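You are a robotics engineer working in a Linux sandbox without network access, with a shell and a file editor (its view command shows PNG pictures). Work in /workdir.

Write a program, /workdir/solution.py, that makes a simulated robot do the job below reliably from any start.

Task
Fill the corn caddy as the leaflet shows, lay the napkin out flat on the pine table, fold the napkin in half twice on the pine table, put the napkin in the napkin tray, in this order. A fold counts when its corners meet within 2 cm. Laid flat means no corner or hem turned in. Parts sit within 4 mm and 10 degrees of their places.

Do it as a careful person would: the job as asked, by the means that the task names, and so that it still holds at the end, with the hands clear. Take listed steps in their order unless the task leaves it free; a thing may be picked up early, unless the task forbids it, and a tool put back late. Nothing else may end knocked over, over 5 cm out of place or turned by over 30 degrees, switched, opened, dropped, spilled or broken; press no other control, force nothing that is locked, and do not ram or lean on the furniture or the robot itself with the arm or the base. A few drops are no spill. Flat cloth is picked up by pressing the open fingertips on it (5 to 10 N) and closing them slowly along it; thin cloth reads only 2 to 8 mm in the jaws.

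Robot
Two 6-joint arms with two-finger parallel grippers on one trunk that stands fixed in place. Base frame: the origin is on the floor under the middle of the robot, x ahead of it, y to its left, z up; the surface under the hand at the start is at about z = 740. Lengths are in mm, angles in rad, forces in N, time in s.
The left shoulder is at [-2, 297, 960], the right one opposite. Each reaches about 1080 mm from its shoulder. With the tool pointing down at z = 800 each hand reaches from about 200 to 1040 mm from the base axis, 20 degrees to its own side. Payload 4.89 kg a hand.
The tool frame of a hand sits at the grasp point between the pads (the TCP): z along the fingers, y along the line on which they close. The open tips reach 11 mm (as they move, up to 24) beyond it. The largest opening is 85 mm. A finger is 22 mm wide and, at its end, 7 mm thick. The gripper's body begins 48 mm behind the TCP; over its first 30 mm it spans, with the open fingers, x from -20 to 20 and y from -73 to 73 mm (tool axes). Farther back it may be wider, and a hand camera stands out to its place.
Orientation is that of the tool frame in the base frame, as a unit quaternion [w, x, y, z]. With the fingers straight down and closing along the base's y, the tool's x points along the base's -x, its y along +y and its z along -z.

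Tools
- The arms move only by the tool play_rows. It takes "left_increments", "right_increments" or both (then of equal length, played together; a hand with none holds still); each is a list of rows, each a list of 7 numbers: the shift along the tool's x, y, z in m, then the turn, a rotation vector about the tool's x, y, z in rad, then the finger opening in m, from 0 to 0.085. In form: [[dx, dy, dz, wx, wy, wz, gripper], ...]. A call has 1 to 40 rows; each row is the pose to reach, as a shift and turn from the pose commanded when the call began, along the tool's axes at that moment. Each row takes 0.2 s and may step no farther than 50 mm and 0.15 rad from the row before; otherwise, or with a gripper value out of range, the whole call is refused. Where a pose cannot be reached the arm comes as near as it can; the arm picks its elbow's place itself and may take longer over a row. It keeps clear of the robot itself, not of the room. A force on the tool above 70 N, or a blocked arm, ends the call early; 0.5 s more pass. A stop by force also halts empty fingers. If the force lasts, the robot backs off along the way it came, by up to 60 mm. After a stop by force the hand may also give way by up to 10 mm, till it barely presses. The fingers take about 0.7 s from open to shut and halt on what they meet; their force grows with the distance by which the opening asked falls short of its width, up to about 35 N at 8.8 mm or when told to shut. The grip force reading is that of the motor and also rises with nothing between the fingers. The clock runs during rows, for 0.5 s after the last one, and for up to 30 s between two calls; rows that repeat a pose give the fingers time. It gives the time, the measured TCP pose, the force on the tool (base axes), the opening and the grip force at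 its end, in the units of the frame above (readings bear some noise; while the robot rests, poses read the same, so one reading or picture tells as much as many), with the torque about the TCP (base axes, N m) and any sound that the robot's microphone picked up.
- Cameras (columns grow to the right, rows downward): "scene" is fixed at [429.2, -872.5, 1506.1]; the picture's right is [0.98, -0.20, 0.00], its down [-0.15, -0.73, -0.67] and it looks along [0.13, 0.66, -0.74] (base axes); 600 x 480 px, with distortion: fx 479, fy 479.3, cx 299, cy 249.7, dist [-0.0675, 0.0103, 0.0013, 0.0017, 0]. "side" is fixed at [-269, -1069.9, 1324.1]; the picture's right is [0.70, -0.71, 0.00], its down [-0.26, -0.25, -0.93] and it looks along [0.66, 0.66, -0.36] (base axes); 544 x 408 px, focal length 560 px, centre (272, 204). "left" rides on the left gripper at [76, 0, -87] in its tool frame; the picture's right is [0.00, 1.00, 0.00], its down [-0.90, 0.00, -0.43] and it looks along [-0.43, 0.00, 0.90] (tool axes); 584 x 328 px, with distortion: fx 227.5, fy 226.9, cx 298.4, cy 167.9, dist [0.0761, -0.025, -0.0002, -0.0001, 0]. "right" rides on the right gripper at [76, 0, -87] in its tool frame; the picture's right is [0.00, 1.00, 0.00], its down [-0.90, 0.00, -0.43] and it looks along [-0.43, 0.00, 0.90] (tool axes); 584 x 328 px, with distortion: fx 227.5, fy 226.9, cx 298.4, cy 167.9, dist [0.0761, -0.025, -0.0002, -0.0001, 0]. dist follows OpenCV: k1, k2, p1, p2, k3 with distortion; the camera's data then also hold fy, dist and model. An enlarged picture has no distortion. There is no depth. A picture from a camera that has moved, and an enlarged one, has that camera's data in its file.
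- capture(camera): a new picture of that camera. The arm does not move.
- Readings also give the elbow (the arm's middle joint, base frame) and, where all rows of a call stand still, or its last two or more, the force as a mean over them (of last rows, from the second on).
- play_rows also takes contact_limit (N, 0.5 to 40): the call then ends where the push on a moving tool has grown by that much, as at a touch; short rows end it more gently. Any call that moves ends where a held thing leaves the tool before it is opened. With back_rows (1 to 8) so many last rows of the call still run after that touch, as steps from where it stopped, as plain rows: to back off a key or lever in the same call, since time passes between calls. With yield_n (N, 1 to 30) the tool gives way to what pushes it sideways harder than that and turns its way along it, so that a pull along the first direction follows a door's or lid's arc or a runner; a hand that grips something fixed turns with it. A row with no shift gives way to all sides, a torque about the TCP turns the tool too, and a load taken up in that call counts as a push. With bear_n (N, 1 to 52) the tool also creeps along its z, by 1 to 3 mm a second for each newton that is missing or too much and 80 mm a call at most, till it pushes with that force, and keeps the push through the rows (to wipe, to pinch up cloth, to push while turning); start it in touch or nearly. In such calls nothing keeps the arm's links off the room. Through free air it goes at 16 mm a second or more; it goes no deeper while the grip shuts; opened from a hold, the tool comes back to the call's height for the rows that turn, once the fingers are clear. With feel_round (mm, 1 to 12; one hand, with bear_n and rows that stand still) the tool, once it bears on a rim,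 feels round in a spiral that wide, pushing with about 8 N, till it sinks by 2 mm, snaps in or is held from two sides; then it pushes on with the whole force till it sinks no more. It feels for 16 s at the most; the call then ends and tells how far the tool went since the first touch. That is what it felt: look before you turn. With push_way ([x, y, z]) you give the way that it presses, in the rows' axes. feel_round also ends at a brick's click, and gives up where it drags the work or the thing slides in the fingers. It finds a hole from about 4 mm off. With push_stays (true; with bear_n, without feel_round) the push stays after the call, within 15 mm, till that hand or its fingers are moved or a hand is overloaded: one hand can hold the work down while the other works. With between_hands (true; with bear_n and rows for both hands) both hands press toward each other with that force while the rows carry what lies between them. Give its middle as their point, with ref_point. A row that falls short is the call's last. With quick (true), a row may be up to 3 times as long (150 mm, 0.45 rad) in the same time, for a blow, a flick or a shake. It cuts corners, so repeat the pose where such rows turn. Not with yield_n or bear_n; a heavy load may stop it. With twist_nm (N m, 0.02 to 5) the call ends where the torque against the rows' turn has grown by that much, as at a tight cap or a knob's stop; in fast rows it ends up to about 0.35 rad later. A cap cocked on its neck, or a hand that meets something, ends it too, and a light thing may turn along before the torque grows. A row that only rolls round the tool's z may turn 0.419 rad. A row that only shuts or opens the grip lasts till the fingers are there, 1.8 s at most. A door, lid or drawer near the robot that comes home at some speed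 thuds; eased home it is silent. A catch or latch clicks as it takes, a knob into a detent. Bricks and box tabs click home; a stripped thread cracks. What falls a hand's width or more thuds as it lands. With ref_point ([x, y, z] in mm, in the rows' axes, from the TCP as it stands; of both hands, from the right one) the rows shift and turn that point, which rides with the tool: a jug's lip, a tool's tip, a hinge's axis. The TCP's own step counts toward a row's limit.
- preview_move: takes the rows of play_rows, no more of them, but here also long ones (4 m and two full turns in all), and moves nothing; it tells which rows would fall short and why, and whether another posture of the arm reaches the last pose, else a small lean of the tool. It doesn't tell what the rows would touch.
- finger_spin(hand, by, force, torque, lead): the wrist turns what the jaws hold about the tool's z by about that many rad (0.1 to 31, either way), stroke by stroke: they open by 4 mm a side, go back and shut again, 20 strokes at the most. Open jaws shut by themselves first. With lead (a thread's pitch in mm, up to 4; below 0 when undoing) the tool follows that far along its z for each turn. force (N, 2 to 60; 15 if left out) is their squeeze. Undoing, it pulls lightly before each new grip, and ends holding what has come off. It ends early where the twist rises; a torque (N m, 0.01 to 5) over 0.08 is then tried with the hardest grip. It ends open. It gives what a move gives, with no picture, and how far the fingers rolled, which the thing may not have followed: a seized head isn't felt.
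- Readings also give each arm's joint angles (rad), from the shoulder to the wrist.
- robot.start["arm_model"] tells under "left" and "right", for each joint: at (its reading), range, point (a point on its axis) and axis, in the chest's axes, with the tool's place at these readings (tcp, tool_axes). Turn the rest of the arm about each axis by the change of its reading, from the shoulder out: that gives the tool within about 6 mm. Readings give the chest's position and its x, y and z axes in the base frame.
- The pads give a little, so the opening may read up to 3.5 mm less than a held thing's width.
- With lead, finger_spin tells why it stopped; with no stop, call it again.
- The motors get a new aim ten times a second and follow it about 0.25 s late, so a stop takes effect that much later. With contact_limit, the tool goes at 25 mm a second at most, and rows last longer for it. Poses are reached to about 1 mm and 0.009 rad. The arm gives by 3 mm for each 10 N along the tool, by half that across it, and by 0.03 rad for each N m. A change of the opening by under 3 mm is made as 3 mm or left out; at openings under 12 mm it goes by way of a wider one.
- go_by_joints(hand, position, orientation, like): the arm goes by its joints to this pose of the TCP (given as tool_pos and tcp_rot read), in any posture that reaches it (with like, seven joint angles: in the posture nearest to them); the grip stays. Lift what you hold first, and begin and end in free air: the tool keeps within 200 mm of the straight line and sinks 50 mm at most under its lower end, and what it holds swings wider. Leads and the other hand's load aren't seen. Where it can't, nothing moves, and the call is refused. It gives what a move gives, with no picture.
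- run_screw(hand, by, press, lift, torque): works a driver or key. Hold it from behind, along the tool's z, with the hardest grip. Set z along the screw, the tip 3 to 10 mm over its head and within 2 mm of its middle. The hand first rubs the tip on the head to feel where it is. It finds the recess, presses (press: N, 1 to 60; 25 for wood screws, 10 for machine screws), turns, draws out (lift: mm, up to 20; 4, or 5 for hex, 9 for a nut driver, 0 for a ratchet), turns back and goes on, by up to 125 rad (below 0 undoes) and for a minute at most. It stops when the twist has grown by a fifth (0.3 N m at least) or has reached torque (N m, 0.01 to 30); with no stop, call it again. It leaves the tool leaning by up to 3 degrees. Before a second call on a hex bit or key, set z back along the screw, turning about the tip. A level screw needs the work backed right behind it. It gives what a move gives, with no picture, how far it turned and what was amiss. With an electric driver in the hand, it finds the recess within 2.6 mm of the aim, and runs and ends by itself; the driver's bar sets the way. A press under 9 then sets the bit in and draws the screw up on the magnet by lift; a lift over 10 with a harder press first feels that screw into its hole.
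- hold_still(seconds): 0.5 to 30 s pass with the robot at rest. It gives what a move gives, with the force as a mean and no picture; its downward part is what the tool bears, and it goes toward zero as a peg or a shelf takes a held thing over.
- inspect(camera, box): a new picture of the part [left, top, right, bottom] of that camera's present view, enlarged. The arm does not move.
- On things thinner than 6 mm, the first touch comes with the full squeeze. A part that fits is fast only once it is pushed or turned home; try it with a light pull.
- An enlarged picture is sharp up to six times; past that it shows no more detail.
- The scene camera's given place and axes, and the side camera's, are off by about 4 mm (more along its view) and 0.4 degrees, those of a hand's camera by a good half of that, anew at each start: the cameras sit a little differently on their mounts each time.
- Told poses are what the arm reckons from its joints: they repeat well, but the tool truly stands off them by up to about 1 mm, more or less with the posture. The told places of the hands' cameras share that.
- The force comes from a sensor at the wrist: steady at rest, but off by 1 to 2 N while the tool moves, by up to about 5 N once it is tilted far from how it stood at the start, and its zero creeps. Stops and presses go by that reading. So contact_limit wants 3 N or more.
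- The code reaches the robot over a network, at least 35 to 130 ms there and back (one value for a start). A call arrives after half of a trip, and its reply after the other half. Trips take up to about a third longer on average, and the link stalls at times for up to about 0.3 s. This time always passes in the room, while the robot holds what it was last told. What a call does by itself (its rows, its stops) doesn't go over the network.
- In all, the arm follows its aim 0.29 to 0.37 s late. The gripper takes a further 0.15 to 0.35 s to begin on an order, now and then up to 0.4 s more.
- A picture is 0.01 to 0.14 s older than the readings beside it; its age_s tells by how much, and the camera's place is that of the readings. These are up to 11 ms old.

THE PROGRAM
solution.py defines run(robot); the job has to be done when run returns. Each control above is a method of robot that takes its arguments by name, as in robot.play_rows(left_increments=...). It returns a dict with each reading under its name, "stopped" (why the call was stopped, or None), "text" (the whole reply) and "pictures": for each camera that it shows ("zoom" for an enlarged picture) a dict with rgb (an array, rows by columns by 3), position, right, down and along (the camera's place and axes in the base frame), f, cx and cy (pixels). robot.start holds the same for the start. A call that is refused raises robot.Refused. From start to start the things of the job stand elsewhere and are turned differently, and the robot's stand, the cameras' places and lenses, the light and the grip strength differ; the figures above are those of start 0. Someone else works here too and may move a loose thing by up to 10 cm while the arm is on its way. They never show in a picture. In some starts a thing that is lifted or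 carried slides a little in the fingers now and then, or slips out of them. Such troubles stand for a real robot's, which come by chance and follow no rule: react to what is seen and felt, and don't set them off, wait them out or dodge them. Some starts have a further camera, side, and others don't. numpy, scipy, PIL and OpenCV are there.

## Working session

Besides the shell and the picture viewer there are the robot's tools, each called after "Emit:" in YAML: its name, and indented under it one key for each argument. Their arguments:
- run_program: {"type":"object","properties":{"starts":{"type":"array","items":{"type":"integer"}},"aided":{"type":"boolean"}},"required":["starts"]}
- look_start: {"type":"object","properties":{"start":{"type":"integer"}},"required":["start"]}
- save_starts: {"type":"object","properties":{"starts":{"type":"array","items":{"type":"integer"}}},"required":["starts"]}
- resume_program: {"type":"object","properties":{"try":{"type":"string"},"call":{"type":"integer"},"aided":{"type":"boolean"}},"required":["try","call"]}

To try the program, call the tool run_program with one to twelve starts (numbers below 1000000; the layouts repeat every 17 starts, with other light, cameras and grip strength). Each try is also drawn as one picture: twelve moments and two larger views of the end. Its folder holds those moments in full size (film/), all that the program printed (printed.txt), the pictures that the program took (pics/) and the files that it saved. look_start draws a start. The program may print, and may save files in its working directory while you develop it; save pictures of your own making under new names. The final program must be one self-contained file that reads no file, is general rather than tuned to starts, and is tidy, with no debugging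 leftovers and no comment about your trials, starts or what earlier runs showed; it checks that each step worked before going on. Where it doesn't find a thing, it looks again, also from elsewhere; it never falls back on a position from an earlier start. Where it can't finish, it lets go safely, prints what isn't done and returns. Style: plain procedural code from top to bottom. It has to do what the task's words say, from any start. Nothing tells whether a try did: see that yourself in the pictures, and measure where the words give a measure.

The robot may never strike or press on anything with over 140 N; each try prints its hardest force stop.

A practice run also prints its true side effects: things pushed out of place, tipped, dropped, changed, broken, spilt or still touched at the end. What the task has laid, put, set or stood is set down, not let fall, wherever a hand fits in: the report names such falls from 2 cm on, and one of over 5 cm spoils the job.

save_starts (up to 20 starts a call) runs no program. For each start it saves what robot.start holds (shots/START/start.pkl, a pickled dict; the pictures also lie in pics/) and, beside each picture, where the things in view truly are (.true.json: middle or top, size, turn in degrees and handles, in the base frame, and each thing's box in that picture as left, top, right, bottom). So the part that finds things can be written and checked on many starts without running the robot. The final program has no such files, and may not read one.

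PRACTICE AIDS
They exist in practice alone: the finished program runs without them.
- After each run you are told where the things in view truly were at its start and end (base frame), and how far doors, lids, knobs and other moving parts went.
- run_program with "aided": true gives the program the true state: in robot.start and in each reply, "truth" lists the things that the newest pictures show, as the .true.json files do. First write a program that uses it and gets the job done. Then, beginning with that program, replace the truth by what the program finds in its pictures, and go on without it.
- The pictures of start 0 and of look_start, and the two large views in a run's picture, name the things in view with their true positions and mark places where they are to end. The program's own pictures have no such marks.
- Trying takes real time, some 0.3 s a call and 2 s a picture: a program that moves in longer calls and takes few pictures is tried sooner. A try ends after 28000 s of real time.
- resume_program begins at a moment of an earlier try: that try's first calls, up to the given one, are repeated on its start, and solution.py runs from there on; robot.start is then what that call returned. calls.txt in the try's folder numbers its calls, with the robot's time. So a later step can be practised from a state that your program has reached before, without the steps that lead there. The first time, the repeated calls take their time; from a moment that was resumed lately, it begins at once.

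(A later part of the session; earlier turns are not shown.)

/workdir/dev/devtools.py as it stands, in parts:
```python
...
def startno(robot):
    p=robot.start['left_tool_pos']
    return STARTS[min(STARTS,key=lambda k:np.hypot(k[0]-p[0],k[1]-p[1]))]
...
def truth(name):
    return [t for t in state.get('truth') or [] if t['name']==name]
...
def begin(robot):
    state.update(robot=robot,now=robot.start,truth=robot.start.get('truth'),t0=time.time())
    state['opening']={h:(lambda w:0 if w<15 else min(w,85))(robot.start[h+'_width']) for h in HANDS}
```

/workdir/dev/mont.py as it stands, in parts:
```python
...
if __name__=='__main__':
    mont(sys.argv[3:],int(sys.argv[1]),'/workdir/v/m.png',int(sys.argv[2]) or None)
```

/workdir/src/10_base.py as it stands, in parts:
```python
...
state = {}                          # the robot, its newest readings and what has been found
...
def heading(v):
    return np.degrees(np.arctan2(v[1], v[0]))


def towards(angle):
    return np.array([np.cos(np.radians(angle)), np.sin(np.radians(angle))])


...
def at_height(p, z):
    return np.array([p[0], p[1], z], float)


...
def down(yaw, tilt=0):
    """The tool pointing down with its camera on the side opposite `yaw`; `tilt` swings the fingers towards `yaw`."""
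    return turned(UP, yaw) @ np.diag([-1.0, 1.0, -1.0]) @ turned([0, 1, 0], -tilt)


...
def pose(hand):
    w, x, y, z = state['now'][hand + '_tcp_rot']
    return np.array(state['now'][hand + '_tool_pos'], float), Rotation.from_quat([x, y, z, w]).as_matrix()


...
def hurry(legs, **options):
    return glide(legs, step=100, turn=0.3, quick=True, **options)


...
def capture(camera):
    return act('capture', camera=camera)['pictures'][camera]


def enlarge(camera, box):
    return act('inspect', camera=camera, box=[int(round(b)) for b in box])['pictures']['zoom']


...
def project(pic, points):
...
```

View /workdir/start0/pics/000_side.png

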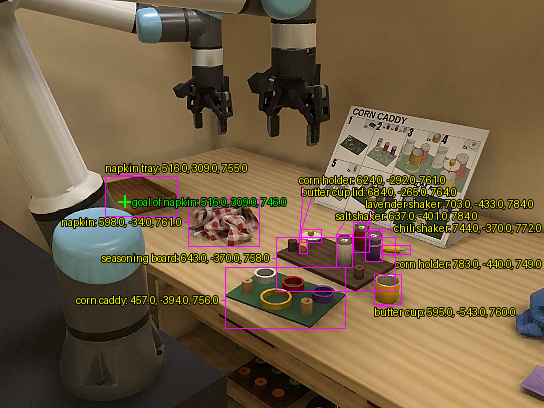

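```bash
cd /workdir; cat > dev/c1.py <<'E'
import pickle
def cam_pose(at, R):
    return np.array(at, float) - R @ np.array([76, 0, -87.])
def zoom_on(points, camera='right'):
    p, R = pose(camera); pic = dict(state['robot'].start['pictures'][camera])
    pic.update(position=p + R @ [76, 0, -87.], right=R @ [0, 1, 0.], down=R @ [-.9026, 0, -.4305], along=R @ [-.4305, 0, .9026]); pic['dist'] = [0] * 5
    px = project(pic, points); c = (px.min(0) + px.max(0)) / 2; w = max(np.ptp(px[:, 0]), np.ptp(px[:, 1]) * 584 / 328, 98)
    h = w * 328 / 584
    c = np.clip(c, [min(w / 2, 292), min(h / 2, 164)], [max(584 - w / 2, 292), max(328 - h / 2, 164)])
    return enlarge(camera, [max(c[0] - w / 2, 0), max(c[1] - h / 2, 0), min(c[0] + w / 2, 584), min(c[1] + h / 2, 328)])
def cube(c, r):
    return np.array(c) + np.array([[i, j, k] for i in (-1, 1) for j in (-1, 1) for k in (-1, 1)]) * r
def run(robot):
    begin(robot); no = startno(robot); data = []
    def keep(tag, pic): data.append((tag, {k: v for k, v in pic.items()}, pose('right'), state['truth']))
    C = np.array(truth('corn caddy')[0]['centre'])
    def go(at, yaw, tilt=0):
        R = down(yaw, tilt); p0, R0 = pose('right'); y0 = heading(-R0[:, 0])
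        hurry([{'right': ((p0 + cam_pose(at, R)) / 2, down((y0 + yaw) / 2, tilt), 85)}, {'right': (cam_pose(at, R), R, 85)}, {'right': ()}])
    hurry([{'left': ([C[0] + 100, 330, 1050], down(-40), 85)}])
    for k, (off, yaw) in enumerate((((175, -215), 90), ((0, -10), 0), ((175, 185), -90))):
        go(at_height(C[:2] + off, 1200), yaw); keep('full%d' % k, capture('right')); keep('survey%d' % k, enlarge('right', [105, 0, 490, 216]))
    things = {(t['name'], tuple(t['centre'])): t for d in data for t in d[3] if 'centre' in t and any(w in t['name'] for w in ('shaker', 'cup', 'holder'))}
    for yaw in (-100, 0, 100):
        go(at_height(C[:2] - 70 * towards(yaw), 1010), yaw); keep('caddy', zoom_on(cube(C, [85, 110, 16])))
    for yaw in (80, -10):
        for (name, c), t in things.items():
            go(at_height(np.array(c[:2]) - 100 * towards(yaw), 975), yaw); keep(name + str(c), zoom_on(cube(c, 45)))
    if no == 0:
        for at, yaw, tilt in ((C + (0, -200, 130), 90, 30), (C + (-30, 200, 130), -90, 30)):
            go(at + (0, 0, 100), yaw, tilt); go(at, yaw, tilt); keep('side', zoom_on(cube(C, [75, 60, 16]))); go(at + (0, 0, 130), yaw, tilt)
        for yaw, opening in ((0, 85), (0, 42), (0, 24), (90, 42)):
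            hurry([{'right': ([480, -200, 930], down(yaw), opening), 'left': ([480, 170, 900], down(-90, 60), 85)}, {'right': ()}, {'right': ()}])
            keep('hand', zoom_on(cube([480, -200, 1020], [100, 10, 120]), 'left'))
            if yaw == 0: keep('fingers', capture('right'))
        for opening in (85, 58, 24):
            hurry([{'right': (None, None, opening)}, {'right': ()}, {'right': ()}]); keep('hand', zoom_on(cube([480, -200, 970], [80, 10, 70]), 'left'))
    pickle.dump(data, open('data.pkl', 'wb'))
E
cat src/10_base.py dev/devtools.py dev/c1.py > solution.py
```

```text
(no output)
```

Emit:
run_program:
  starts: [0,1,4,5,7,9,10,11,13,14,15,16]
  aided: true

```text
start 0: the program ran to its end; ended at 69 s after 69 calls; force stops 0; side effects: none; picture: runs/021_start0/film.png
truly, at the start (base frame, mm): corn caddy middle [457.0, -394.0, 756.0], turned -80.0 degrees; salt shaker middle [637.0, -401.0, 784.0], turned -165.0 degrees; chili shaker middle [744.0, -370.0, 772.0], turned 136.0 degrees; lavender shaker middle [703.0, -433.0, 784.0], turned -21.0 degrees; butter cup middle [595.0, -543.0, 760.0], turned -45.0 degrees; butter cup lid middle [684.0, -265.0, 764.0], turned 136.0 degrees; corn holder middle [783.0, -440.0, 749.0], turned 35.0 degrees; corn holder middle [624.0, -292.0, 761.0], turned 129.0 degrees; napkin middle [598.0, -34.0, 761.0], its own corners [[598.0, -128.0, 741.0], [509.0, -51.0, 741.0], [674.0, 66.0, 742.0], [656.0, -24.0, 777.0]], 22% lying open; pine table top [748.0, -240.0, 740.0], turned 90.0 degrees; napkin tray top [516.0, 309.0, 746.0], turned -96.0 degrees; seasoning board middle [643.0, -370.0, 758.0], turned -90.0 degrees; napkin tray middle [516.0, 309.0, 755.0], turned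 -96.0 degrees
truly, at the end (base frame, mm): corn caddy middle [457.0, -394.0, 756.0], turned -80.0 degrees; salt shaker middle [637.0, -401.0, 784.0], turned -165.0 degrees; chili shaker middle [744.0, -370.0, 772.0], turned 136.0 degrees; lavender shaker middle [703.0, -433.0, 784.0], turned -21.0 degrees; butter cup middle [595.0, -543.0, 760.0], turned -45.0 degrees; butter cup lid middle [684.0, -265.0, 764.0], turned 136.0 degrees; corn holder middle [783.0, -440.0, 749.0], turned 35.0 degrees; corn holder middle [624.0, -292.0, 761.0], turned 129.0 degrees; napkin middle [598.0, -34.0, 761.0], its own corners [[598.0, -128.0, 741.0], [509.0, -51.0, 741.0], [674.0, 66.0, 742.0], [656.0, -24.0, 777.0]], 22% lying open; pine table top [748.0, -240.0, 740.0], turned 90.0 degrees; napkin tray top [516.0, 309.0, 746.0], turned -96.0 degrees; napkin tray middle [516.0, 309.0, 755.0], turned -96.0 degrees; seasoning board middle [643.0, -370.0, 758.0], turned -90.0 degrees

start 1: the program ran to its end; ended at 34 s after 44 calls; force stops 0; side effects: none; picture: runs/021_start1/film.png
truly, at the start (base frame, mm): corn caddy middle [504.0, -323.0, 756.0], turned -90.0 degrees; salt shaker middle [671.0, -564.0, 757.0], turned 8.0 degrees; chili shaker middle [660.0, -464.0, 757.0], turned 171.0 degrees; lavender shaker middle [765.0, -459.0, 772.0], turned 2.0 degrees; butter cup middle [634.0, -326.0, 772.0], turned -105.0 degrees; butter cup lid middle [827.0, -289.0, 752.0], turned 101.0 degrees; corn holder middle [737.0, -273.0, 761.0], turned -146.0 degrees; corn holder middle [754.0, -222.0, 749.0], turned 2.0 degrees; napkin middle [686.0, 20.0, 762.0], its own corners [[660.0, -83.0, 741.0], [605.0, 23.0, 742.0], [780.0, 108.0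, 741.0], [678.0, 28.0, 777.0]], 21% lying open; pine table top [798.0, -190.0, 740.0], turned 90.0 degrees; napkin tray top [548.0, 330.0, 746.0], turned -98.0 degrees; seasoning board middle [672.0, -307.0, 758.0], turned -90.0 degrees; napkin tray middle [548.0, 330.0, 755.0], turned -98.0 degrees
truly, at the end (base frame, mm): corn caddy middle [504.0, -323.0, 756.0], turned -90.0 degrees; salt shaker middle [671.0, -564.0, 757.0], turned 8.0 degrees; chili shaker middle [660.0, -464.0, 757.0], turned 171.0 degrees; lavender shaker middle [765.0, -459.0, 772.0], turned 2.0 degrees; butter cup middle [634.0, -326.0, 772.0], turned -105.0 degrees; butter cup lid middle [827.0, -289.0, 752.0], turned 101.0 degrees; corn holder middle [737.0, -273.0, 761.0], turned -146.0 degrees; corn holder middle [754.0, -222.0, 749.0], turned 2.0 degrees; napkin middle [686.0, 20.0, 762.0], its own corners [[660.0, -83.0, 741.0], [605.0, 23.0, 742.0], [780.0, 108.0, 741.0], [678.0, 28.0, 777.0]], 21% lying open; pine table top [798.0, -190.0, 740.0], turned 90.0 degrees; napkin tray top [548.0, 330.0, 746.0], turned -98.0 degrees; seasoning board middle [672.0, -307.0, 758.0], turned -90.0 degrees; caddy leaflet middle [1034.0, -249.0, 873.0], turned -95.0 degrees; napkin tray middle [548.0, 330.0, 755.0], turned -98.0 degrees

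start 4: the program ran to its end; ended at 40 s after 44 calls; force stops 0; side effects: none; picture: runs/021_start4/film.png
truly, at the start (base frame, mm): corn caddy middle [504.0, -331.0, 756.0], turned -90.0 degrees; salt shaker middle [663.0, -150.0, 757.0], turned -175.0 degrees; chili shaker middle [664.0, -356.0, 784.0], turned -95.0 degrees; lavender shaker middle [742.0, -467.0, 772.0], turned -14.0 degrees; butter cup middle [806.0, -223.0, 760.0], turned -61.0 degrees; butter cup lid middle [625.0, -291.0, 764.0], turned 87.0 degrees; corn holder middle [610.0, -435.0, 749.0], turned 7.0 degrees; corn holder middle [698.0, -266.0, 761.0], turned -178.0 degrees; napkin middle [591.0, 30.0, 760.0], its own corners [[593.0, -66.0, 741.0], [513.0, 19.0, 741.0], [682.0, 114.0, 741.0], [598.0, 34.0, 788.0]], 23% lying open; pine table top [798.0, -190.0, 740.0], turned 90.0 degrees; napkin tray top [568.0, 337.0, 746.0], turned -80.0 degrees; seasoning board middle [693.0, -320.0, 758.0], turned -90.0 degrees; napkin tray middle [568.0, 337.0, 755.0], turned -80.0 degrees; caddy leaflet middle [1000.0, -212.0, 873.0], turned -79.0 degrees
truly, at the end (base frame, mm): corn caddy middle [504.0, -331.0, 756.0], turned -90.0 degrees; salt shaker middle [663.0, -150.0, 757.0], turned -175.0 degrees; chili shaker middle [664.0, -356.0, 784.0], turned -95.0 degrees; lavender shaker middle [742.0, -467.0, 772.0], turned -14.0 degrees; butter cup middle [806.0, -223.0, 760.0], turned -61.0 degrees; butter cup lid middle [625.0, -291.0, 764.0], turned 87.0 degrees; corn holder middle [610.0, -435.0, 749.0], turned 7.0 degrees; corn holder middle [698.0, -266.0, 761.0], turned -178.0 degrees; napkin middle [591.0, 30.0, 760.0], its own corners [[593.0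, -66.0, 741.0], [513.0, 19.0, 741.0], [682.0, 114.0, 741.0], [598.0, 34.0, 788.0]], 23% lying open; pine table top [798.0, -190.0, 740.0], turned 90.0 degrees; napkin tray top [568.0, 337.0, 746.0], turned -80.0 degrees; seasoning board middle [693.0, -320.0, 758.0], turned -90.0 degrees; napkin tray middle [568.0, 337.0, 755.0], turned -80.0 degrees; caddy leaflet middle [1000.0, -212.0, 873.0], turned -79.0 degrees

start 5: the program ran to its end; ended at 39 s after 44 calls; force stops 0; side effects: none; picture: runs/021_start5/film.png
truly, at the start (base frame, mm): corn caddy middle [491.0, -309.0, 756.0], turned -92.0 degrees; salt shaker middle [734.0, -144.0, 757.0], turned -178.0 degrees; chili shaker middle [680.0, -482.0, 772.0], turned -17.0 degrees; lavender shaker middle [625.0, -377.0, 784.0], turned -70.0 degrees; butter cup middle [770.0, -446.0, 768.0], turned -77.0 degrees; butter cup lid middle [657.0, -284.0, 764.0], turned -90.0 degrees; corn holder middle [817.0, -323.0, 749.0], turned -176.0 degrees; corn holder middle [732.0, -286.0, 761.0], turned 129.0 degrees; napkin middle [657.0, 58.0, 758.0], its own corners [[651.0, -37.0, 741.0], [584.0, 43.0, 741.0], [735.0, 145.0, 741.0], [741.0, 28.0, 770.0]], 25% lying open; pine table top [798.0, -190.0, 740.0], turned 90.0 degrees; napkin tray top [577.0, 358.0, 746.0], turned -76.0 degrees; seasoning board middle [693.0, -320.0, 758.0], turned -90.0 degrees; napkin tray middle [577.0, 358.0, 755.0], turned -76.0 degrees
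truly, at the end (base frame, mm): corn caddy middle [491.0, -309.0, 756.0], turned -92.0 degrees; salt shaker middle [734.0, -144.0, 757.0], turned -178.0 degrees; chili shaker middle [680.0, -482.0, 772.0], turned -17.0 degrees; lavender shaker middle [625.0, -377.0, 784.0], turned -70.0 degrees; butter cup middle [770.0, -446.0, 768.0], turned -77.0 degrees; butter cup lid middle [657.0, -284.0, 764.0], turned -90.0 degrees; corn holder middle [817.0, -323.0, 749.0], turned -176.0 degrees; corn holder middle [732.0, -286.0, 761.0], turned 129.0 degrees; napkin middle [657.0, 58.0, 758.0], its own corners [[651.0, -37.0, 741.0], [584.0, 43.0, 741.0], [735.0, 145.0, 741.0], [741.0, 28.0, 770.0]], 25% lying open; pine table top [798.0, -190.0, 740.0], turned 90.0 degrees; napkin tray top [577.0, 358.0, 746.0], turned -76.0 degrees; seasoning board middle [693.0, -320.0, 758.0], turned -90.0 degrees; caddy leaflet middle [1008.0, -250.0, 873.0], turned -100.0 degrees; napkin tray middle [577.0, 358.0, 755.0], turned -76.0 degrees

start 7: the program ran to its end; ended at 40 s after 44 calls; force stops 0; side effects: none; picture: runs/021_start7/film.png
truly, at the start (base frame, mm): corn caddy middle [497.0, -351.0, 756.0], turned -95.0 degrees; salt shaker middle [735.0, -291.0, 784.0], turned -165.0 degrees; chili shaker middle [582.0, -479.0, 757.0], turned -91.0 degrees; lavender shaker middle [813.0, -413.0, 772.0], turned -62.0 degrees; butter cup middle [657.0, -406.0, 772.0], turned -90.0 degrees; butter cup lid middle [657.0, -334.0, 764.0], turned -90.0 degrees; corn holder middle [685.0, -537.0, 749.0], turned 82.0 degrees; corn holder middle [787.0, -295.0, 749.0], turned -23.0 degrees; napkin middle [669.0, -66.0, 761.0], its own corners [[677.0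, -168.0, 741.0], [585.0, -100.0, 741.0], [731.0, 40.0, 741.0], [752.0, -67.0, 747.0]], 23% lying open; pine table top [798.0, -240.0, 740.0], turned 90.0 degrees; napkin tray top [552.0, 272.0, 746.0], turned -95.0 degrees; napkin tray middle [552.0, 272.0, 755.0], turned -95.0 degrees; seasoning board middle [693.0, -370.0, 758.0], turned -90.0 degrees
truly, at the end (base frame, mm): corn caddy middle [497.0, -351.0, 756.0], turned -95.0 degrees; salt shaker middle [735.0, -291.0, 784.0], turned -165.0 degrees; chili shaker middle [582.0, -479.0, 757.0], turned -91.0 degrees; lavender shaker middle [813.0, -413.0, 772.0], turned -62.0 degrees; butter cup middle [657.0, -406.0, 772.0], turned -90.0 degrees; butter cup lid middle [657.0, -334.0, 764.0], turned -90.0 degrees; corn holder middle [685.0, -537.0, 749.0], turned 82.0 degrees; corn holder middle [787.0, -295.0, 749.0], turned -23.0 degrees; napkin middle [669.0, -66.0, 761.0], its own corners [[677.0, -168.0, 741.0], [585.0, -100.0, 741.0], [731.0, 40.0, 741.0], [752.0, -67.0, 747.0]], 23% lying open; pine table top [798.0, -240.0, 740.0], turned 90.0 degrees; napkin tray top [552.0, 272.0, 746.0], turned -95.0 degrees; seasoning board middle [693.0, -370.0, 758.0], turned -90.0 degrees; caddy leaflet middle [1018.0, -264.0, 873.0], turned -94.0 degrees; napkin tray middle [552.0, 272.0, 755.0], turned -95.0 degrees

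start 9: the program ran to its end; ended at 37 s after 44 calls; force stops 0; side effects: none; picture: runs/021_start9/film.png
truly, at the start (base frame, mm): corn caddy middle [401.0, -364.0, 756.0], turned -86.0 degrees; salt shaker middle [693.0, -307.0, 772.0], turned -80.0 degrees; chili shaker middle [590.0, -306.0, 784.0], turned -144.0 degrees; lavender shaker middle [488.0, -328.0, 760.0], turned 98.0 degrees; butter cup middle [601.0, -531.0, 760.0], turned -110.0 degrees; butter cup lid middle [543.0, -422.0, 764.0], turned -97.0 degrees; corn holder middle [707.0, -382.0, 749.0], turned 44.0 degrees; corn holder middle [669.0, -228.0, 749.0], turned -145.0 degrees; napkin middle [551.0, 22.0, 762.0], its own corners [[541.0, -70.0, 741.0], [478.0, 12.0, 741.0], [620.0, 113.0, 741.0], [576.0, 41.0, 790.0]], 21% lying open; pine table top [698.0, -240.0, 740.0], turned 90.0 degrees; napkin tray top [477.0, 319.0, 746.0], turned -67.0 degrees; seasoning board middle [593.0, -370.0, 758.0], turned -90.0 degrees; napkin tray middle [477.0, 319.0, 755.0], turned -67.0 degrees
truly, at the end (base frame, mm): corn caddy middle [401.0, -364.0, 756.0], turned -86.0 degrees; salt shaker middle [693.0, -307.0, 772.0], turned -80.0 degrees; chili shaker middle [590.0, -306.0, 784.0], turned -144.0 degrees; lavender shaker middle [488.0, -328.0, 760.0], turned 98.0 degrees; butter cup middle [601.0, -531.0, 760.0], turned -110.0 degrees; butter cup lid middle [543.0, -422.0, 764.0], turned -97.0 degrees; corn holder middle [707.0, -382.0, 749.0], turned 44.0 degrees; corn holder middle [669.0, -228.0, 749.0], turned -145.0 degrees; napkin middle [551.0, 22.0, 762.0], its own corners [[541.0, -70.0, 741.0], [478.0, 12.0, 741.0], [620.0, 113.0, 741.0], [576.0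, 41.0, 790.0]], 21% lying open; pine table top [698.0, -240.0, 740.0], turned 90.0 degrees; napkin tray top [477.0, 319.0, 746.0], turned -67.0 degrees; seasoning board middle [593.0, -370.0, 758.0], turned -90.0 degrees; caddy leaflet middle [921.0, -297.0, 873.0], turned -80.0 degrees; napkin tray middle [477.0, 319.0, 755.0], turned -67.0 degrees

start 10: the program ran to its end; ended at 38 s after 44 calls; force stops 0; side effects: none; picture: runs/021_start10/film.png
truly, at the start (base frame, mm): corn caddy middle [369.0, -424.0, 756.0], turned -89.0 degrees; salt shaker middle [605.0, -366.0, 784.0], turned 150.0 degrees; chili shaker middle [678.0, -463.0, 772.0], turned -117.0 degrees; lavender shaker middle [599.0, -581.0, 757.0], turned 6.0 degrees; butter cup middle [552.0, -458.0, 772.0], turned 149.0 degrees; butter cup lid middle [502.0, -385.0, 764.0], turned -84.0 degrees; corn holder middle [462.0, -602.0, 749.0], turned 146.0 degrees; corn holder middle [563.0, -562.0, 749.0], turned 127.0 degrees; napkin middle [580.0, -84.0, 763.0], its own corners [[577.0, -181.0, 741.0], [503.0, -107.0, 741.0], [643.0, 3.0, 741.0], [589.0, -79.0, 803.0]], 22% lying open; pine table top [648.0, -290.0, 740.0], turned 90.0 degrees; napkin tray top [435.0, 234.0, 746.0], turned -71.0 degrees; seasoning board middle [542.0, -417.0, 758.0], turned -84.0 degrees; napkin tray middle [435.0, 234.0, 755.0], turned -71.0 degrees
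truly, at the end (base frame, mm): corn caddy middle [369.0, -424.0, 756.0], turned -89.0 degrees; salt shaker middle [605.0, -366.0, 784.0], turned 150.0 degrees; chili shaker middle [678.0, -463.0, 772.0], turned -117.0 degrees; lavender shaker middle [599.0, -581.0, 757.0], turned 6.0 degrees; butter cup middle [552.0, -458.0, 772.0], turned 149.0 degrees; butter cup lid middle [502.0, -385.0, 764.0], turned -84.0 degrees; corn holder middle [462.0, -602.0, 749.0], turned 146.0 degrees; corn holder middle [563.0, -562.0, 749.0], turned 127.0 degrees; napkin middle [580.0, -84.0, 763.0], its own corners [[577.0, -181.0, 741.0], [503.0, -107.0, 741.0], [643.0, 3.0, 741.0], [589.0, -79.0, 803.0]], 22% lying open; pine table top [648.0, -290.0, 740.0], turned 90.0 degrees; napkin tray top [435.0, 234.0, 746.0], turned -71.0 degrees; seasoning board middle [542.0, -417.0, 758.0], turned -84.0 degrees; napkin tray middle [435.0, 234.0, 755.0], turned -71.0 degrees; blue t-shirt middle [638.0, -916.0, 768.0], its own corners (two of the hem, then the upper outer ends) [[575.0, -898.0, 742.0], [604.0, -985.0, 742.0], [634.0, -1012.0, 741.0], [594.0, -833.0, 741.0]], the middle of its top edge [738.0, -937.0, 742.0], 20% lying open; sachet middle [438.0, -920.0, 751.0], turned -90.0 degrees; caddy leaflet middle [872.0, -315.0, 873.0], turned -92.0 degrees

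start 11: the program ran to its end; ended at 35 s after 44 calls; force stops 0; side effects: none; picture: runs/021_start11/film.png
truly, at the start (base frame, mm): corn caddy middle [318.0, -331.0, 756.0], turned -94.0 degrees; salt shaker middle [531.0, -254.0, 784.0], turned -120.0 degrees; chili shaker middle [612.0, -430.0, 757.0], turned 89.0 degrees; lavender shaker middle [621.0, -239.0, 772.0], turned -121.0 degrees; butter cup middle [464.0, -509.0, 760.0], turned 149.0 degrees; butter cup lid middle [447.0, -366.0, 764.0], turned -73.0 degrees; corn holder middle [664.0, -298.0, 749.0], turned 21.0 degrees; corn holder middle [520.0, -413.0, 761.0], turned -135.0 degrees; napkin middle [439.0, 38.0, 761.0], its own corners [[450.0, -60.0, 741.0], [362.0, 9.0, 741.0], [498.0, 124.0, 741.0], [488.0, 30.0, 796.0]], 24% lying open; pine table top [598.0, -190.0, 740.0], turned 90.0 degrees; napkin tray top [349.0, 335.0, 746.0], turned -83.0 degrees; seasoning board middle [491.0, -327.0, 758.0], turned -92.0 degrees; caddy leaflet middle [808.0, -222.0, 873.0], turned -86.0 degrees; blue t-shirt middle [588.0, -816.0, 768.0], its own corners (two of the hem, then the upper outer ends) [[525.0, -798.0, 742.0], [554.0, -885.0, 742.0], [584.0, -912.0, 741.0], [544.0, -733.0, 741.0]], the middle of its top edge [688.0, -837.0, 742.0], 20% lying open
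truly, at the end (base frame, mm): corn caddy middle [318.0, -331.0, 756.0], turned -94.0 degrees; salt shaker middle [531.0, -254.0, 784.0], turned -120.0 degrees; chili shaker middle [612.0, -430.0, 757.0], turned 89.0 degrees; lavender shaker middle [621.0, -239.0, 772.0], turned -121.0 degrees; butter cup middle [464.0, -509.0, 760.0], turned 149.0 degrees; butter cup lid middle [447.0, -366.0, 764.0], turned -73.0 degrees; corn holder middle [664.0, -298.0, 749.0], turned 21.0 degrees; corn holder middle [520.0, -413.0, 761.0], turned -135.0 degrees; napkin middle [439.0, 38.0, 761.0], its own corners [[450.0, -60.0, 741.0], [362.0, 9.0, 741.0], [498.0, 124.0, 741.0], [488.0, 30.0, 796.0]], 24% lying open; pine table top [598.0, -190.0, 740.0], turned 90.0 degrees; napkin tray top [349.0, 335.0, 746.0], turned -83.0 degrees; seasoning board middle [491.0, -327.0, 758.0], turned -92.0 degrees; napkin tray middle [349.0, 335.0, 755.0], turned -83.0 degrees; caddy leaflet middle [808.0, -222.0, 873.0], turned -86.0 degrees; blue t-shirt middle [588.0, -816.0, 768.0], its own corners (two of the hem, then the upper outer ends) [[525.0, -798.0, 742.0], [554.0, -885.0, 742.0], [584.0, -912.0, 741.0], [544.0, -733.0, 741.0]], the middle of its top edge [688.0, -837.0, 742.0], 20% lying open

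start 13: the program ran to its end; ended at 36 s after 44 calls; force stops 0; side effects: none; picture: runs/021_start13/film.png
truly, at the start (base frame, mm): corn caddy middle [356.0, -407.0, 756.0], turned -84.0 degrees; salt shaker middle [560.0, -371.0, 784.0], turned -120.0 degrees; chili shaker middle [591.0, -501.0, 784.0], turned 148.0 degrees; lavender shaker middle [504.0, -457.0, 784.0], turned 128.0 degrees; butter cup middle [673.0, -355.0, 760.0], turned 153.0 degrees; butter cup lid middle [656.0, -441.0, 752.0], turned -14.0 degrees; corn holder middle [547.0, -555.0, 749.0], turned 71.0 degrees; corn holder middle [485.0, -355.0, 761.0], turned -56.0 degrees; napkin middle [518.0, -53.0, 762.0], its own corners [[496.0, -134.0, 741.0], [435.0, -51.0, 741.0], [605.0, 16.0, 741.0], [528.0, -65.0, 801.0]], 22% lying open; pine table top [648.0, -290.0, 740.0], turned 90.0 degrees; napkin tray top [436.0, 259.0, 746.0], turned -90.0 degrees; seasoning board middle [527.0, -409.0, 758.0], turned -91.0 degrees; napkin tray middle [436.0, 259.0, 755.0], turned -90.0 degrees
truly, at the end (base frame, mm): corn caddy middle [356.0, -407.0, 756.0], turned -84.0 degrees; salt shaker middle [560.0, -371.0, 784.0], turned -120.0 degrees; chili shaker middle [591.0, -501.0, 784.0], turned 148.0 degrees; lavender shaker middle [504.0, -457.0, 784.0], turned 128.0 degrees; butter cup middle [673.0, -355.0, 760.0], turned 153.0 degrees; butter cup lid middle [656.0, -441.0, 752.0], turned -14.0 degrees; corn holder middle [547.0, -555.0, 749.0], turned 71.0 degrees; corn holder middle [485.0, -355.0, 761.0], turned -56.0 degrees; napkin middle [518.0, -53.0, 762.0], its own corners [[496.0, -134.0, 741.0], [435.0, -51.0, 741.0], [605.0, 16.0, 741.0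], [528.0, -65.0, 801.0]], 22% lying open; pine table top [648.0, -290.0, 740.0], turned 90.0 degrees; napkin tray top [436.0, 259.0, 746.0], turned -90.0 degrees; seasoning board middle [527.0, -409.0, 758.0], turned -91.0 degrees; napkin tray middle [436.0, 259.0, 755.0], turned -90.0 degrees; caddy leaflet middle [868.0, -336.0, 873.0], turned -102.0 degrees

start 14: the program ran to its end; ended at 38 s after 44 calls; force stops 0; side effects: none; picture: runs/021_start14/film.png
truly, at the start (base frame, mm): corn caddy middle [348.0, -305.0, 756.0], turned -85.0 degrees; salt shaker middle [538.0, -462.0, 772.0], turned -68.0 degrees; chili shaker middle [674.0, -233.0, 772.0], turned 150.0 degrees; lavender shaker middle [495.0, -272.0, 784.0], turned 7.0 degrees; butter cup middle [564.0, -353.0, 772.0], turned 122.0 degrees; butter cup lid middle [678.0, -393.0, 752.0], turned 172.0 degrees; corn holder middle [597.0, -267.0, 761.0], turned -16.0 degrees; corn holder middle [460.0, -381.0, 751.0], turned 16.0 degrees; napkin middle [558.0, 48.0, 759.0], its own corners [[532.0, -73.0, 741.0], [474.0, 31.0, 741.0], [631.0, 128.0, 741.0], [570.0, 65.0, 791.0]], 23% lying open; pine table top [648.0, -190.0, 740.0], turned 90.0 degrees; napkin tray top [388.0, 362.0, 746.0], turned -88.0 degrees; seasoning board middle [551.0, -317.0, 758.0], turned -92.0 degrees; caddy leaflet middle [868.0, -239.0, 873.0], turned -90.0 degrees; napkin tray middle [388.0, 362.0, 755.0], turned -88.0 degrees
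truly, at the end (base frame, mm): corn caddy middle [348.0, -305.0, 756.0], turned -85.0 degrees; salt shaker middle [538.0, -462.0, 772.0], turned -68.0 degrees; chili shaker middle [674.0, -233.0, 772.0], turned 150.0 degrees; lavender shaker middle [495.0, -272.0, 784.0], turned 7.0 degrees; butter cup middle [564.0, -353.0, 772.0], turned 122.0 degrees; butter cup lid middle [678.0, -393.0, 752.0], turned 172.0 degrees; corn holder middle [597.0, -267.0, 761.0], turned -16.0 degrees; corn holder middle [460.0, -381.0, 751.0], turned 16.0 degrees; napkin middle [558.0, 48.0, 759.0], its own corners [[532.0, -73.0, 741.0], [474.0, 31.0, 741.0], [631.0, 128.0, 741.0], [570.0, 65.0, 791.0]], 23% lying open; pine table top [648.0, -190.0, 740.0], turned 90.0 degrees; napkin tray top [388.0, 362.0, 746.0], turned -88.0 degrees; seasoning board middle [551.0, -317.0, 758.0], turned -92.0 degrees; napkin tray middle [388.0, 362.0, 755.0], turned -88.0 degrees; caddy leaflet middle [868.0, -239.0, 873.0], turned -90.0 degrees

start 15: the program ran to its end; ended at 42 s after 44 calls; force stops 0; side effects: none; picture: runs/021_start15/film.png
truly, at the start (base frame, mm): corn caddy middle [451.0, -371.0, 756.0], turned -96.0 degrees; salt shaker middle [750.0, -456.0, 772.0], turned 146.0 degrees; chili shaker middle [639.0, -541.0, 772.0], turned -103.0 degrees; lavender shaker middle [759.0, -283.0, 757.0], turned -85.0 degrees; butter cup middle [578.0, -447.0, 772.0], turned -101.0 degrees; butter cup lid middle [593.0, -323.0, 764.0], turned 117.0 degrees; corn holder middle [771.0, -375.0, 749.0], turned -75.0 degrees; corn holder middle [648.0, -231.0, 749.0], turned -15.0 degrees; napkin middle [618.0, -101.0, 760.0], its own corners [[594.0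, -194.0, 741.0], [546.0, -98.0, 741.0], [706.0, -40.0, 741.0], [631.0, -86.0, 785.0]], 23% lying open; pine table top [748.0, -240.0, 740.0], turned 90.0 degrees; napkin tray top [529.0, 294.0, 746.0], turned -106.0 degrees; seasoning board middle [630.0, -379.0, 758.0], turned -87.0 degrees; napkin tray middle [529.0, 294.0, 755.0], turned -106.0 degrees
truly, at the end (base frame, mm): corn caddy middle [451.0, -371.0, 756.0], turned -96.0 degrees; salt shaker middle [750.0, -456.0, 772.0], turned 146.0 degrees; chili shaker middle [639.0, -541.0, 772.0], turned -103.0 degrees; lavender shaker middle [759.0, -283.0, 757.0], turned -85.0 degrees; butter cup middle [578.0, -447.0, 772.0], turned -101.0 degrees; butter cup lid middle [593.0, -323.0, 764.0], turned 117.0 degrees; corn holder middle [771.0, -375.0, 749.0], turned -75.0 degrees; corn holder middle [648.0, -231.0, 749.0], turned -15.0 degrees; napkin middle [618.0, -101.0, 760.0], its own corners [[594.0, -194.0, 741.0], [546.0, -98.0, 741.0], [706.0, -40.0, 741.0], [631.0, -86.0, 785.0]], 23% lying open; pine table top [748.0, -240.0, 740.0], turned 90.0 degrees; napkin tray top [529.0, 294.0, 746.0], turned -106.0 degrees; seasoning board middle [630.0, -379.0, 758.0], turned -87.0 degrees; napkin tray middle [529.0, 294.0, 755.0], turned -106.0 degrees; caddy leaflet middle [944.0, -311.0, 873.0], turned -97.0 degrees

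start 16: the program ran to its end; ended at 34 s after 44 calls; force stops 0; side effects: none; picture: runs/021_start16/film.png
truly, at the start (base frame, mm): corn caddy middle [394.0, -413.0, 756.0], turned -86.0 degrees; salt shaker middle [685.0, -452.0, 772.0], turned -47.0 degrees; chili shaker middle [535.0, -577.0, 772.0], turned -37.0 degrees; lavender shaker middle [566.0, -461.0, 784.0], turned 82.0 degrees; butter cup middle [720.0, -371.0, 760.0], turned 39.0 degrees; butter cup lid middle [535.0, -362.0, 764.0], turned 133.0 degrees; corn holder middle [627.0, -307.0, 761.0], turned -101.0 degrees; corn holder middle [610.0, -452.0, 761.0], turned -175.0 degrees; napkin middle [498.0, -70.0, 762.0], its own corners [[470.0, -162.0, 741.0], [439.0, -85.0, 741.0], [588.0, -22.0, 742.0], [530.0, -66.0, 787.0]], 22% lying open; pine table top [698.0, -290.0, 740.0], turned 90.0 degrees; napkin tray top [442.0, 249.0, 746.0], turned -85.0 degrees; seasoning board middle [593.0, -417.0, 758.0], turned -92.0 degrees; napkin tray middle [442.0, 249.0, 755.0], turned -85.0 degrees
truly, at the end (base frame, mm): corn caddy middle [394.0, -413.0, 756.0], turned -86.0 degrees; salt shaker middle [685.0, -452.0, 772.0], turned -47.0 degrees; chili shaker middle [535.0, -577.0, 772.0], turned -37.0 degrees; lavender shaker middle [566.0, -461.0, 784.0], turned 82.0 degrees; butter cup middle [720.0, -371.0, 760.0], turned 39.0 degrees; butter cup lid middle [535.0, -362.0, 764.0], turned 133.0 degrees; corn holder middle [627.0, -307.0, 761.0], turned -101.0 degrees; corn holder middle [610.0, -452.0, 761.0], turned -175.0 degrees; napkin middle [498.0, -70.0, 762.0], its own corners [[470.0, -162.0, 741.0], [439.0, -85.0, 741.0], [588.0, -22.0, 742.0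], [530.0, -66.0, 787.0]], 22% lying open; pine table top [698.0, -290.0, 740.0], turned 90.0 degrees; napkin tray top [442.0, 249.0, 746.0], turned -85.0 degrees; seasoning board middle [593.0, -417.0, 758.0], turned -92.0 degrees; napkin tray middle [442.0, 249.0, 755.0], turned -85.0 degrees; caddy leaflet middle [937.0, -354.0, 873.0], turned -94.0 degrees
```

```bash
cd /workdir; cat > dev/dv.py <<'E'
import pickle,numpy as np,cv2
from PIL import Image
def load(run,n): return pickle.load(open(f'/workdir/runs/{run}_start{n}/data.pkl','rb'))
def sheet(imgs,cols,W=584,out='/workdir/v/m.png',labels=None):
    ims=[cv2.resize(np.ascontiguousarray(i),(W,int(i.shape[0]*W/i.shape[1])),interpolation=cv2.INTER_AREA if i.shape[1]>W else cv2.INTER_CUBIC) for i in imgs]
    H=max(i.shape[0] for i in ims); rows=(len(ims)+cols-1)//cols; M=np.zeros((rows*H,cols*W,3),np.uint8)
    for k,i in enumerate(ims):
        if i.ndim==2: i=np.dstack([i]*3)
        i=np.ascontiguousarray(i)
        if labels: cv2.putText(i,str(labels[k]),(3,13),0,.45,(0,255,255),1)
        M[k//cols*H:k//cols*H+i.shape[0],k%cols*W:(k%cols+1)*W]=i
    Image.fromarray(M).save(out)
E
python3 - <<'E'
import sys; sys.path.insert(0,'dev')
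from dv import *
d=load('021',0)
print([(k,t[0][:12]) for k,t in enumerate(d)])
sel=[t for t in d if t[0] in('side','hand','fingers')]
sheet([t[1]['rgb'] for t in sel],3,labels=[t[0] for t in sel])
E
```

```text
[(0, 'full0'), (1, 'survey0'), (2, 'full1'), (3, 'survey1'), (4, 'full2'), (5, 'survey2'), (6, 'caddy'), (7, 'caddy'), (8, 'caddy'), (9, 'salt shaker('), (10, 'chili shaker'), (11, 'lavender sha'), (12, 'butter cup(5'), (13, 'butter cup l'), (14, 'corn holder('), (15, 'corn holder('), (16, 'salt shaker('), (17, 'chili shaker'), (18, 'lavender sha'), (19, 'butter cup(5'), (20, 'butter cup l'), (21, 'corn holder('), (22, 'corn holder('), (23, 'side'), (24, 'side'), (25, 'hand'), (26, 'fingers'), (27, 'hand'), (28, 'fingers'), (29, 'hand'), (30, 'fingers'), (31, 'hand'), (32, 'hand'), (33, 'hand'), (34, 'hand')]
```

View /workdir/v/m.png

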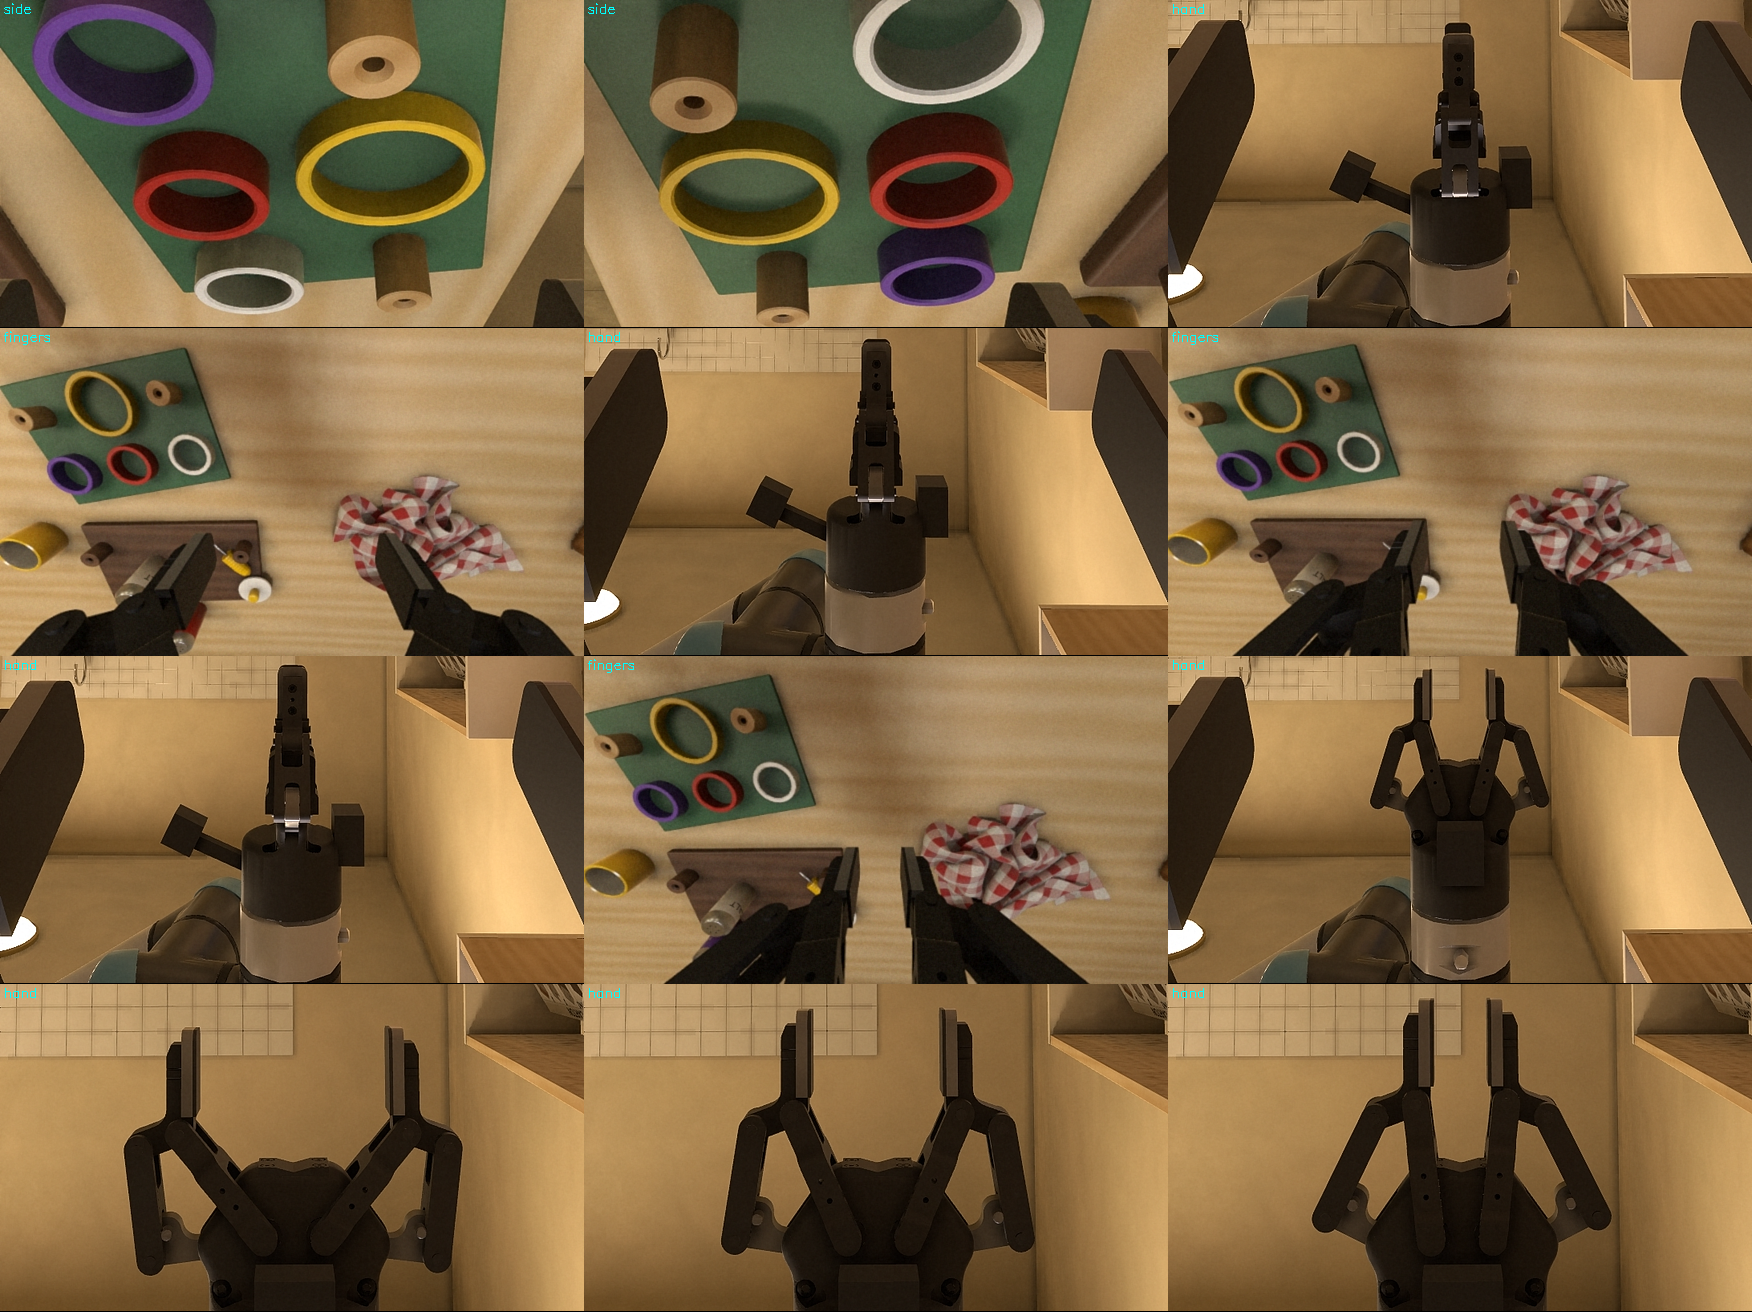

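```bash
cd /workdir; cat >> dev/dv.py <<'E'
def use(*files):
    g={'log':print}
    for f in files: exec(open('/workdir/src/'+f).read(),g)
    return g
def plane_view(g,pic,o,u,v,ur,vr,s=3,grid=10):
    U,V=np.meshgrid(np.arange(ur[0],ur[1],1/s),np.arange(vr[0],vr[1],1/s))
    px=g['project'](pic,np.array(o)+U[...,None]*np.array(u)+V[...,None]*np.array(v)).astype(np.float32)
    im=cv2.remap(pic['rgb'],px[...,0],px[...,1],cv2.INTER_CUBIC)
    if grid:
        for a in range(-300,300,grid):
            x=int(round((a-ur[0])*s)); y=int(round((a-vr[0])*s)); c=(0,255,255) if a%(5*grid)==0 else (0,120,160)
            if 0<=x<im.shape[1]: im[::3,x]=c
            if 0<=y<im.shape[0]: im[y,::3]=c
    return im
E
python3 - <<'E'
import sys; sys.path.insert(0,'dev')
from dv import *
g=use('10_base.py'); d=load('021',0)
ims=[]
for k,ax in ((27,0),(31,1),(32,1),(33,1),(34,1)):
    p,R=d[k][2]
    pic=dict(d[k][1]); pic['rgb']=(255*(pic['rgb']/255.)**0.6).astype(np.uint8)
    ims.append(plane_view(g,pic,p,R[:,ax],R[:,2],(-110,110),(-170,40),s=2.6))
sheet(ims,3,572)
E
```

```text
(no output)
```

View /workdir/v/m.png

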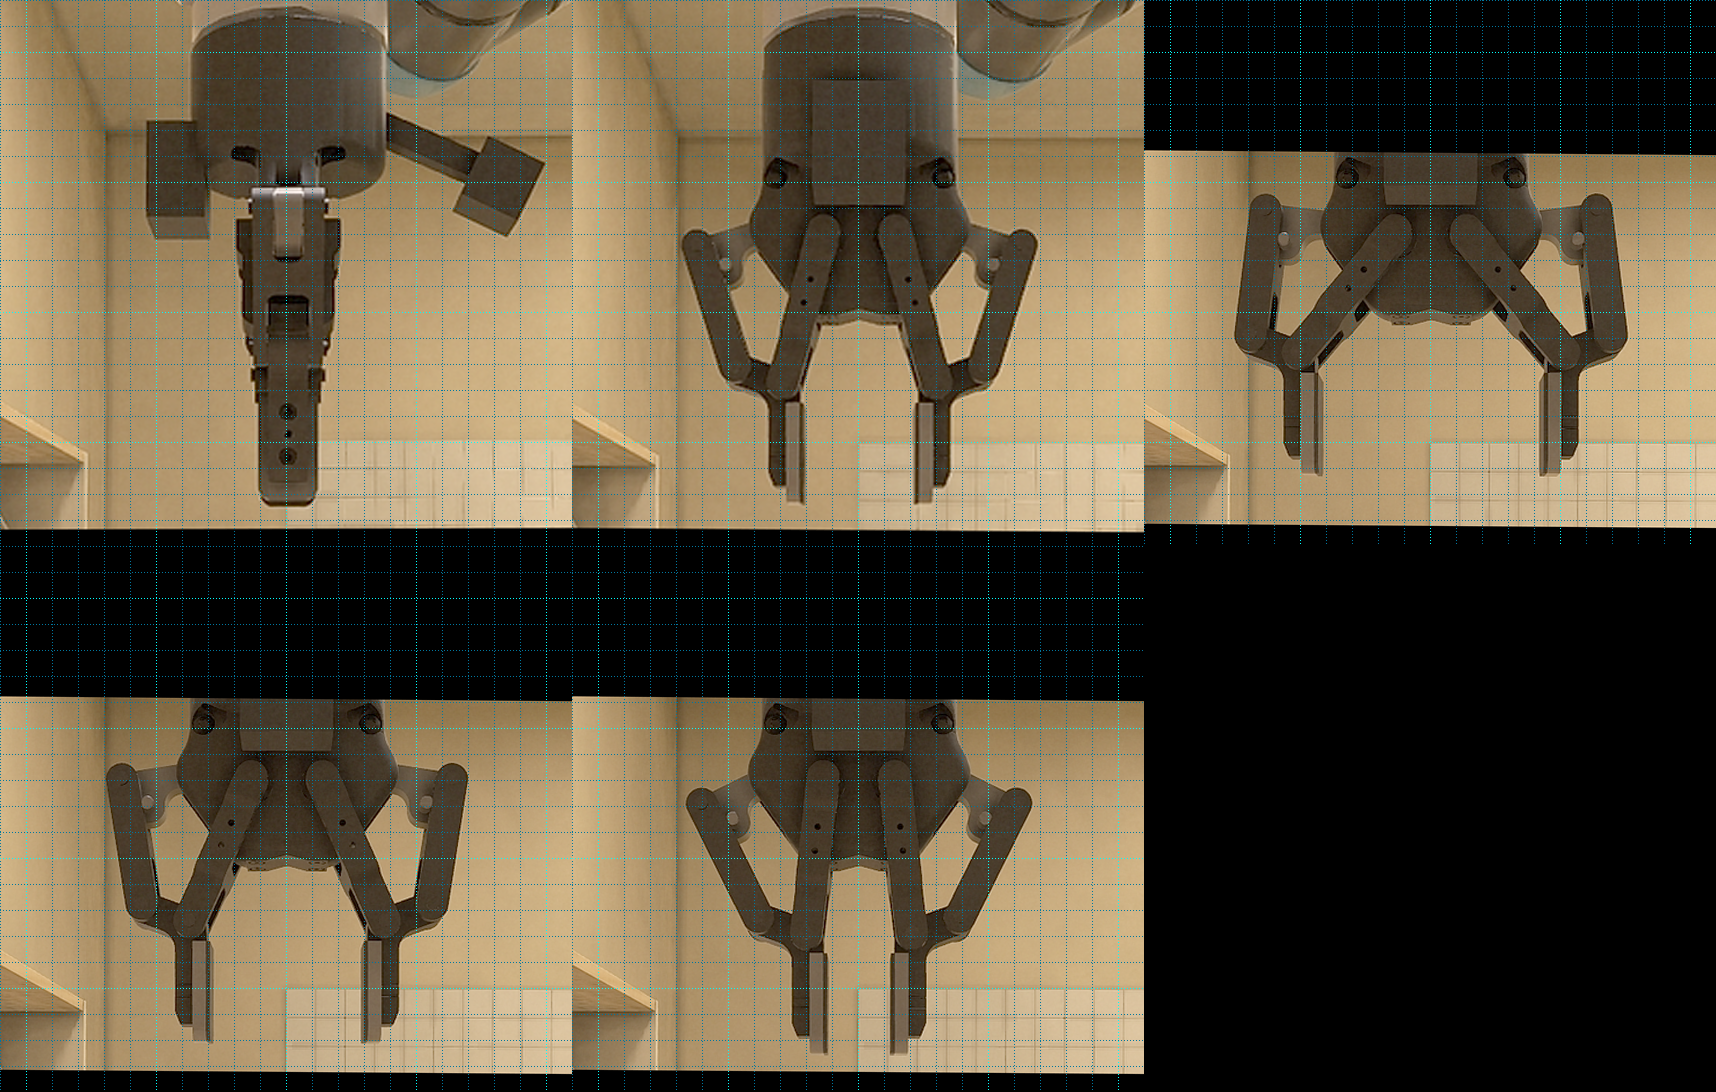

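```bash
cd /workdir; python3 - <<'E'
import sys; sys.path.insert(0,'dev')
from dv import *
ims=[]
for n in (5,9,14,16):
    d=load('021',n); ims+=[d[k][1]['rgb'] for k in (1,3,5)]
sheet(ims,3)
E
```

```text
(no output)
```

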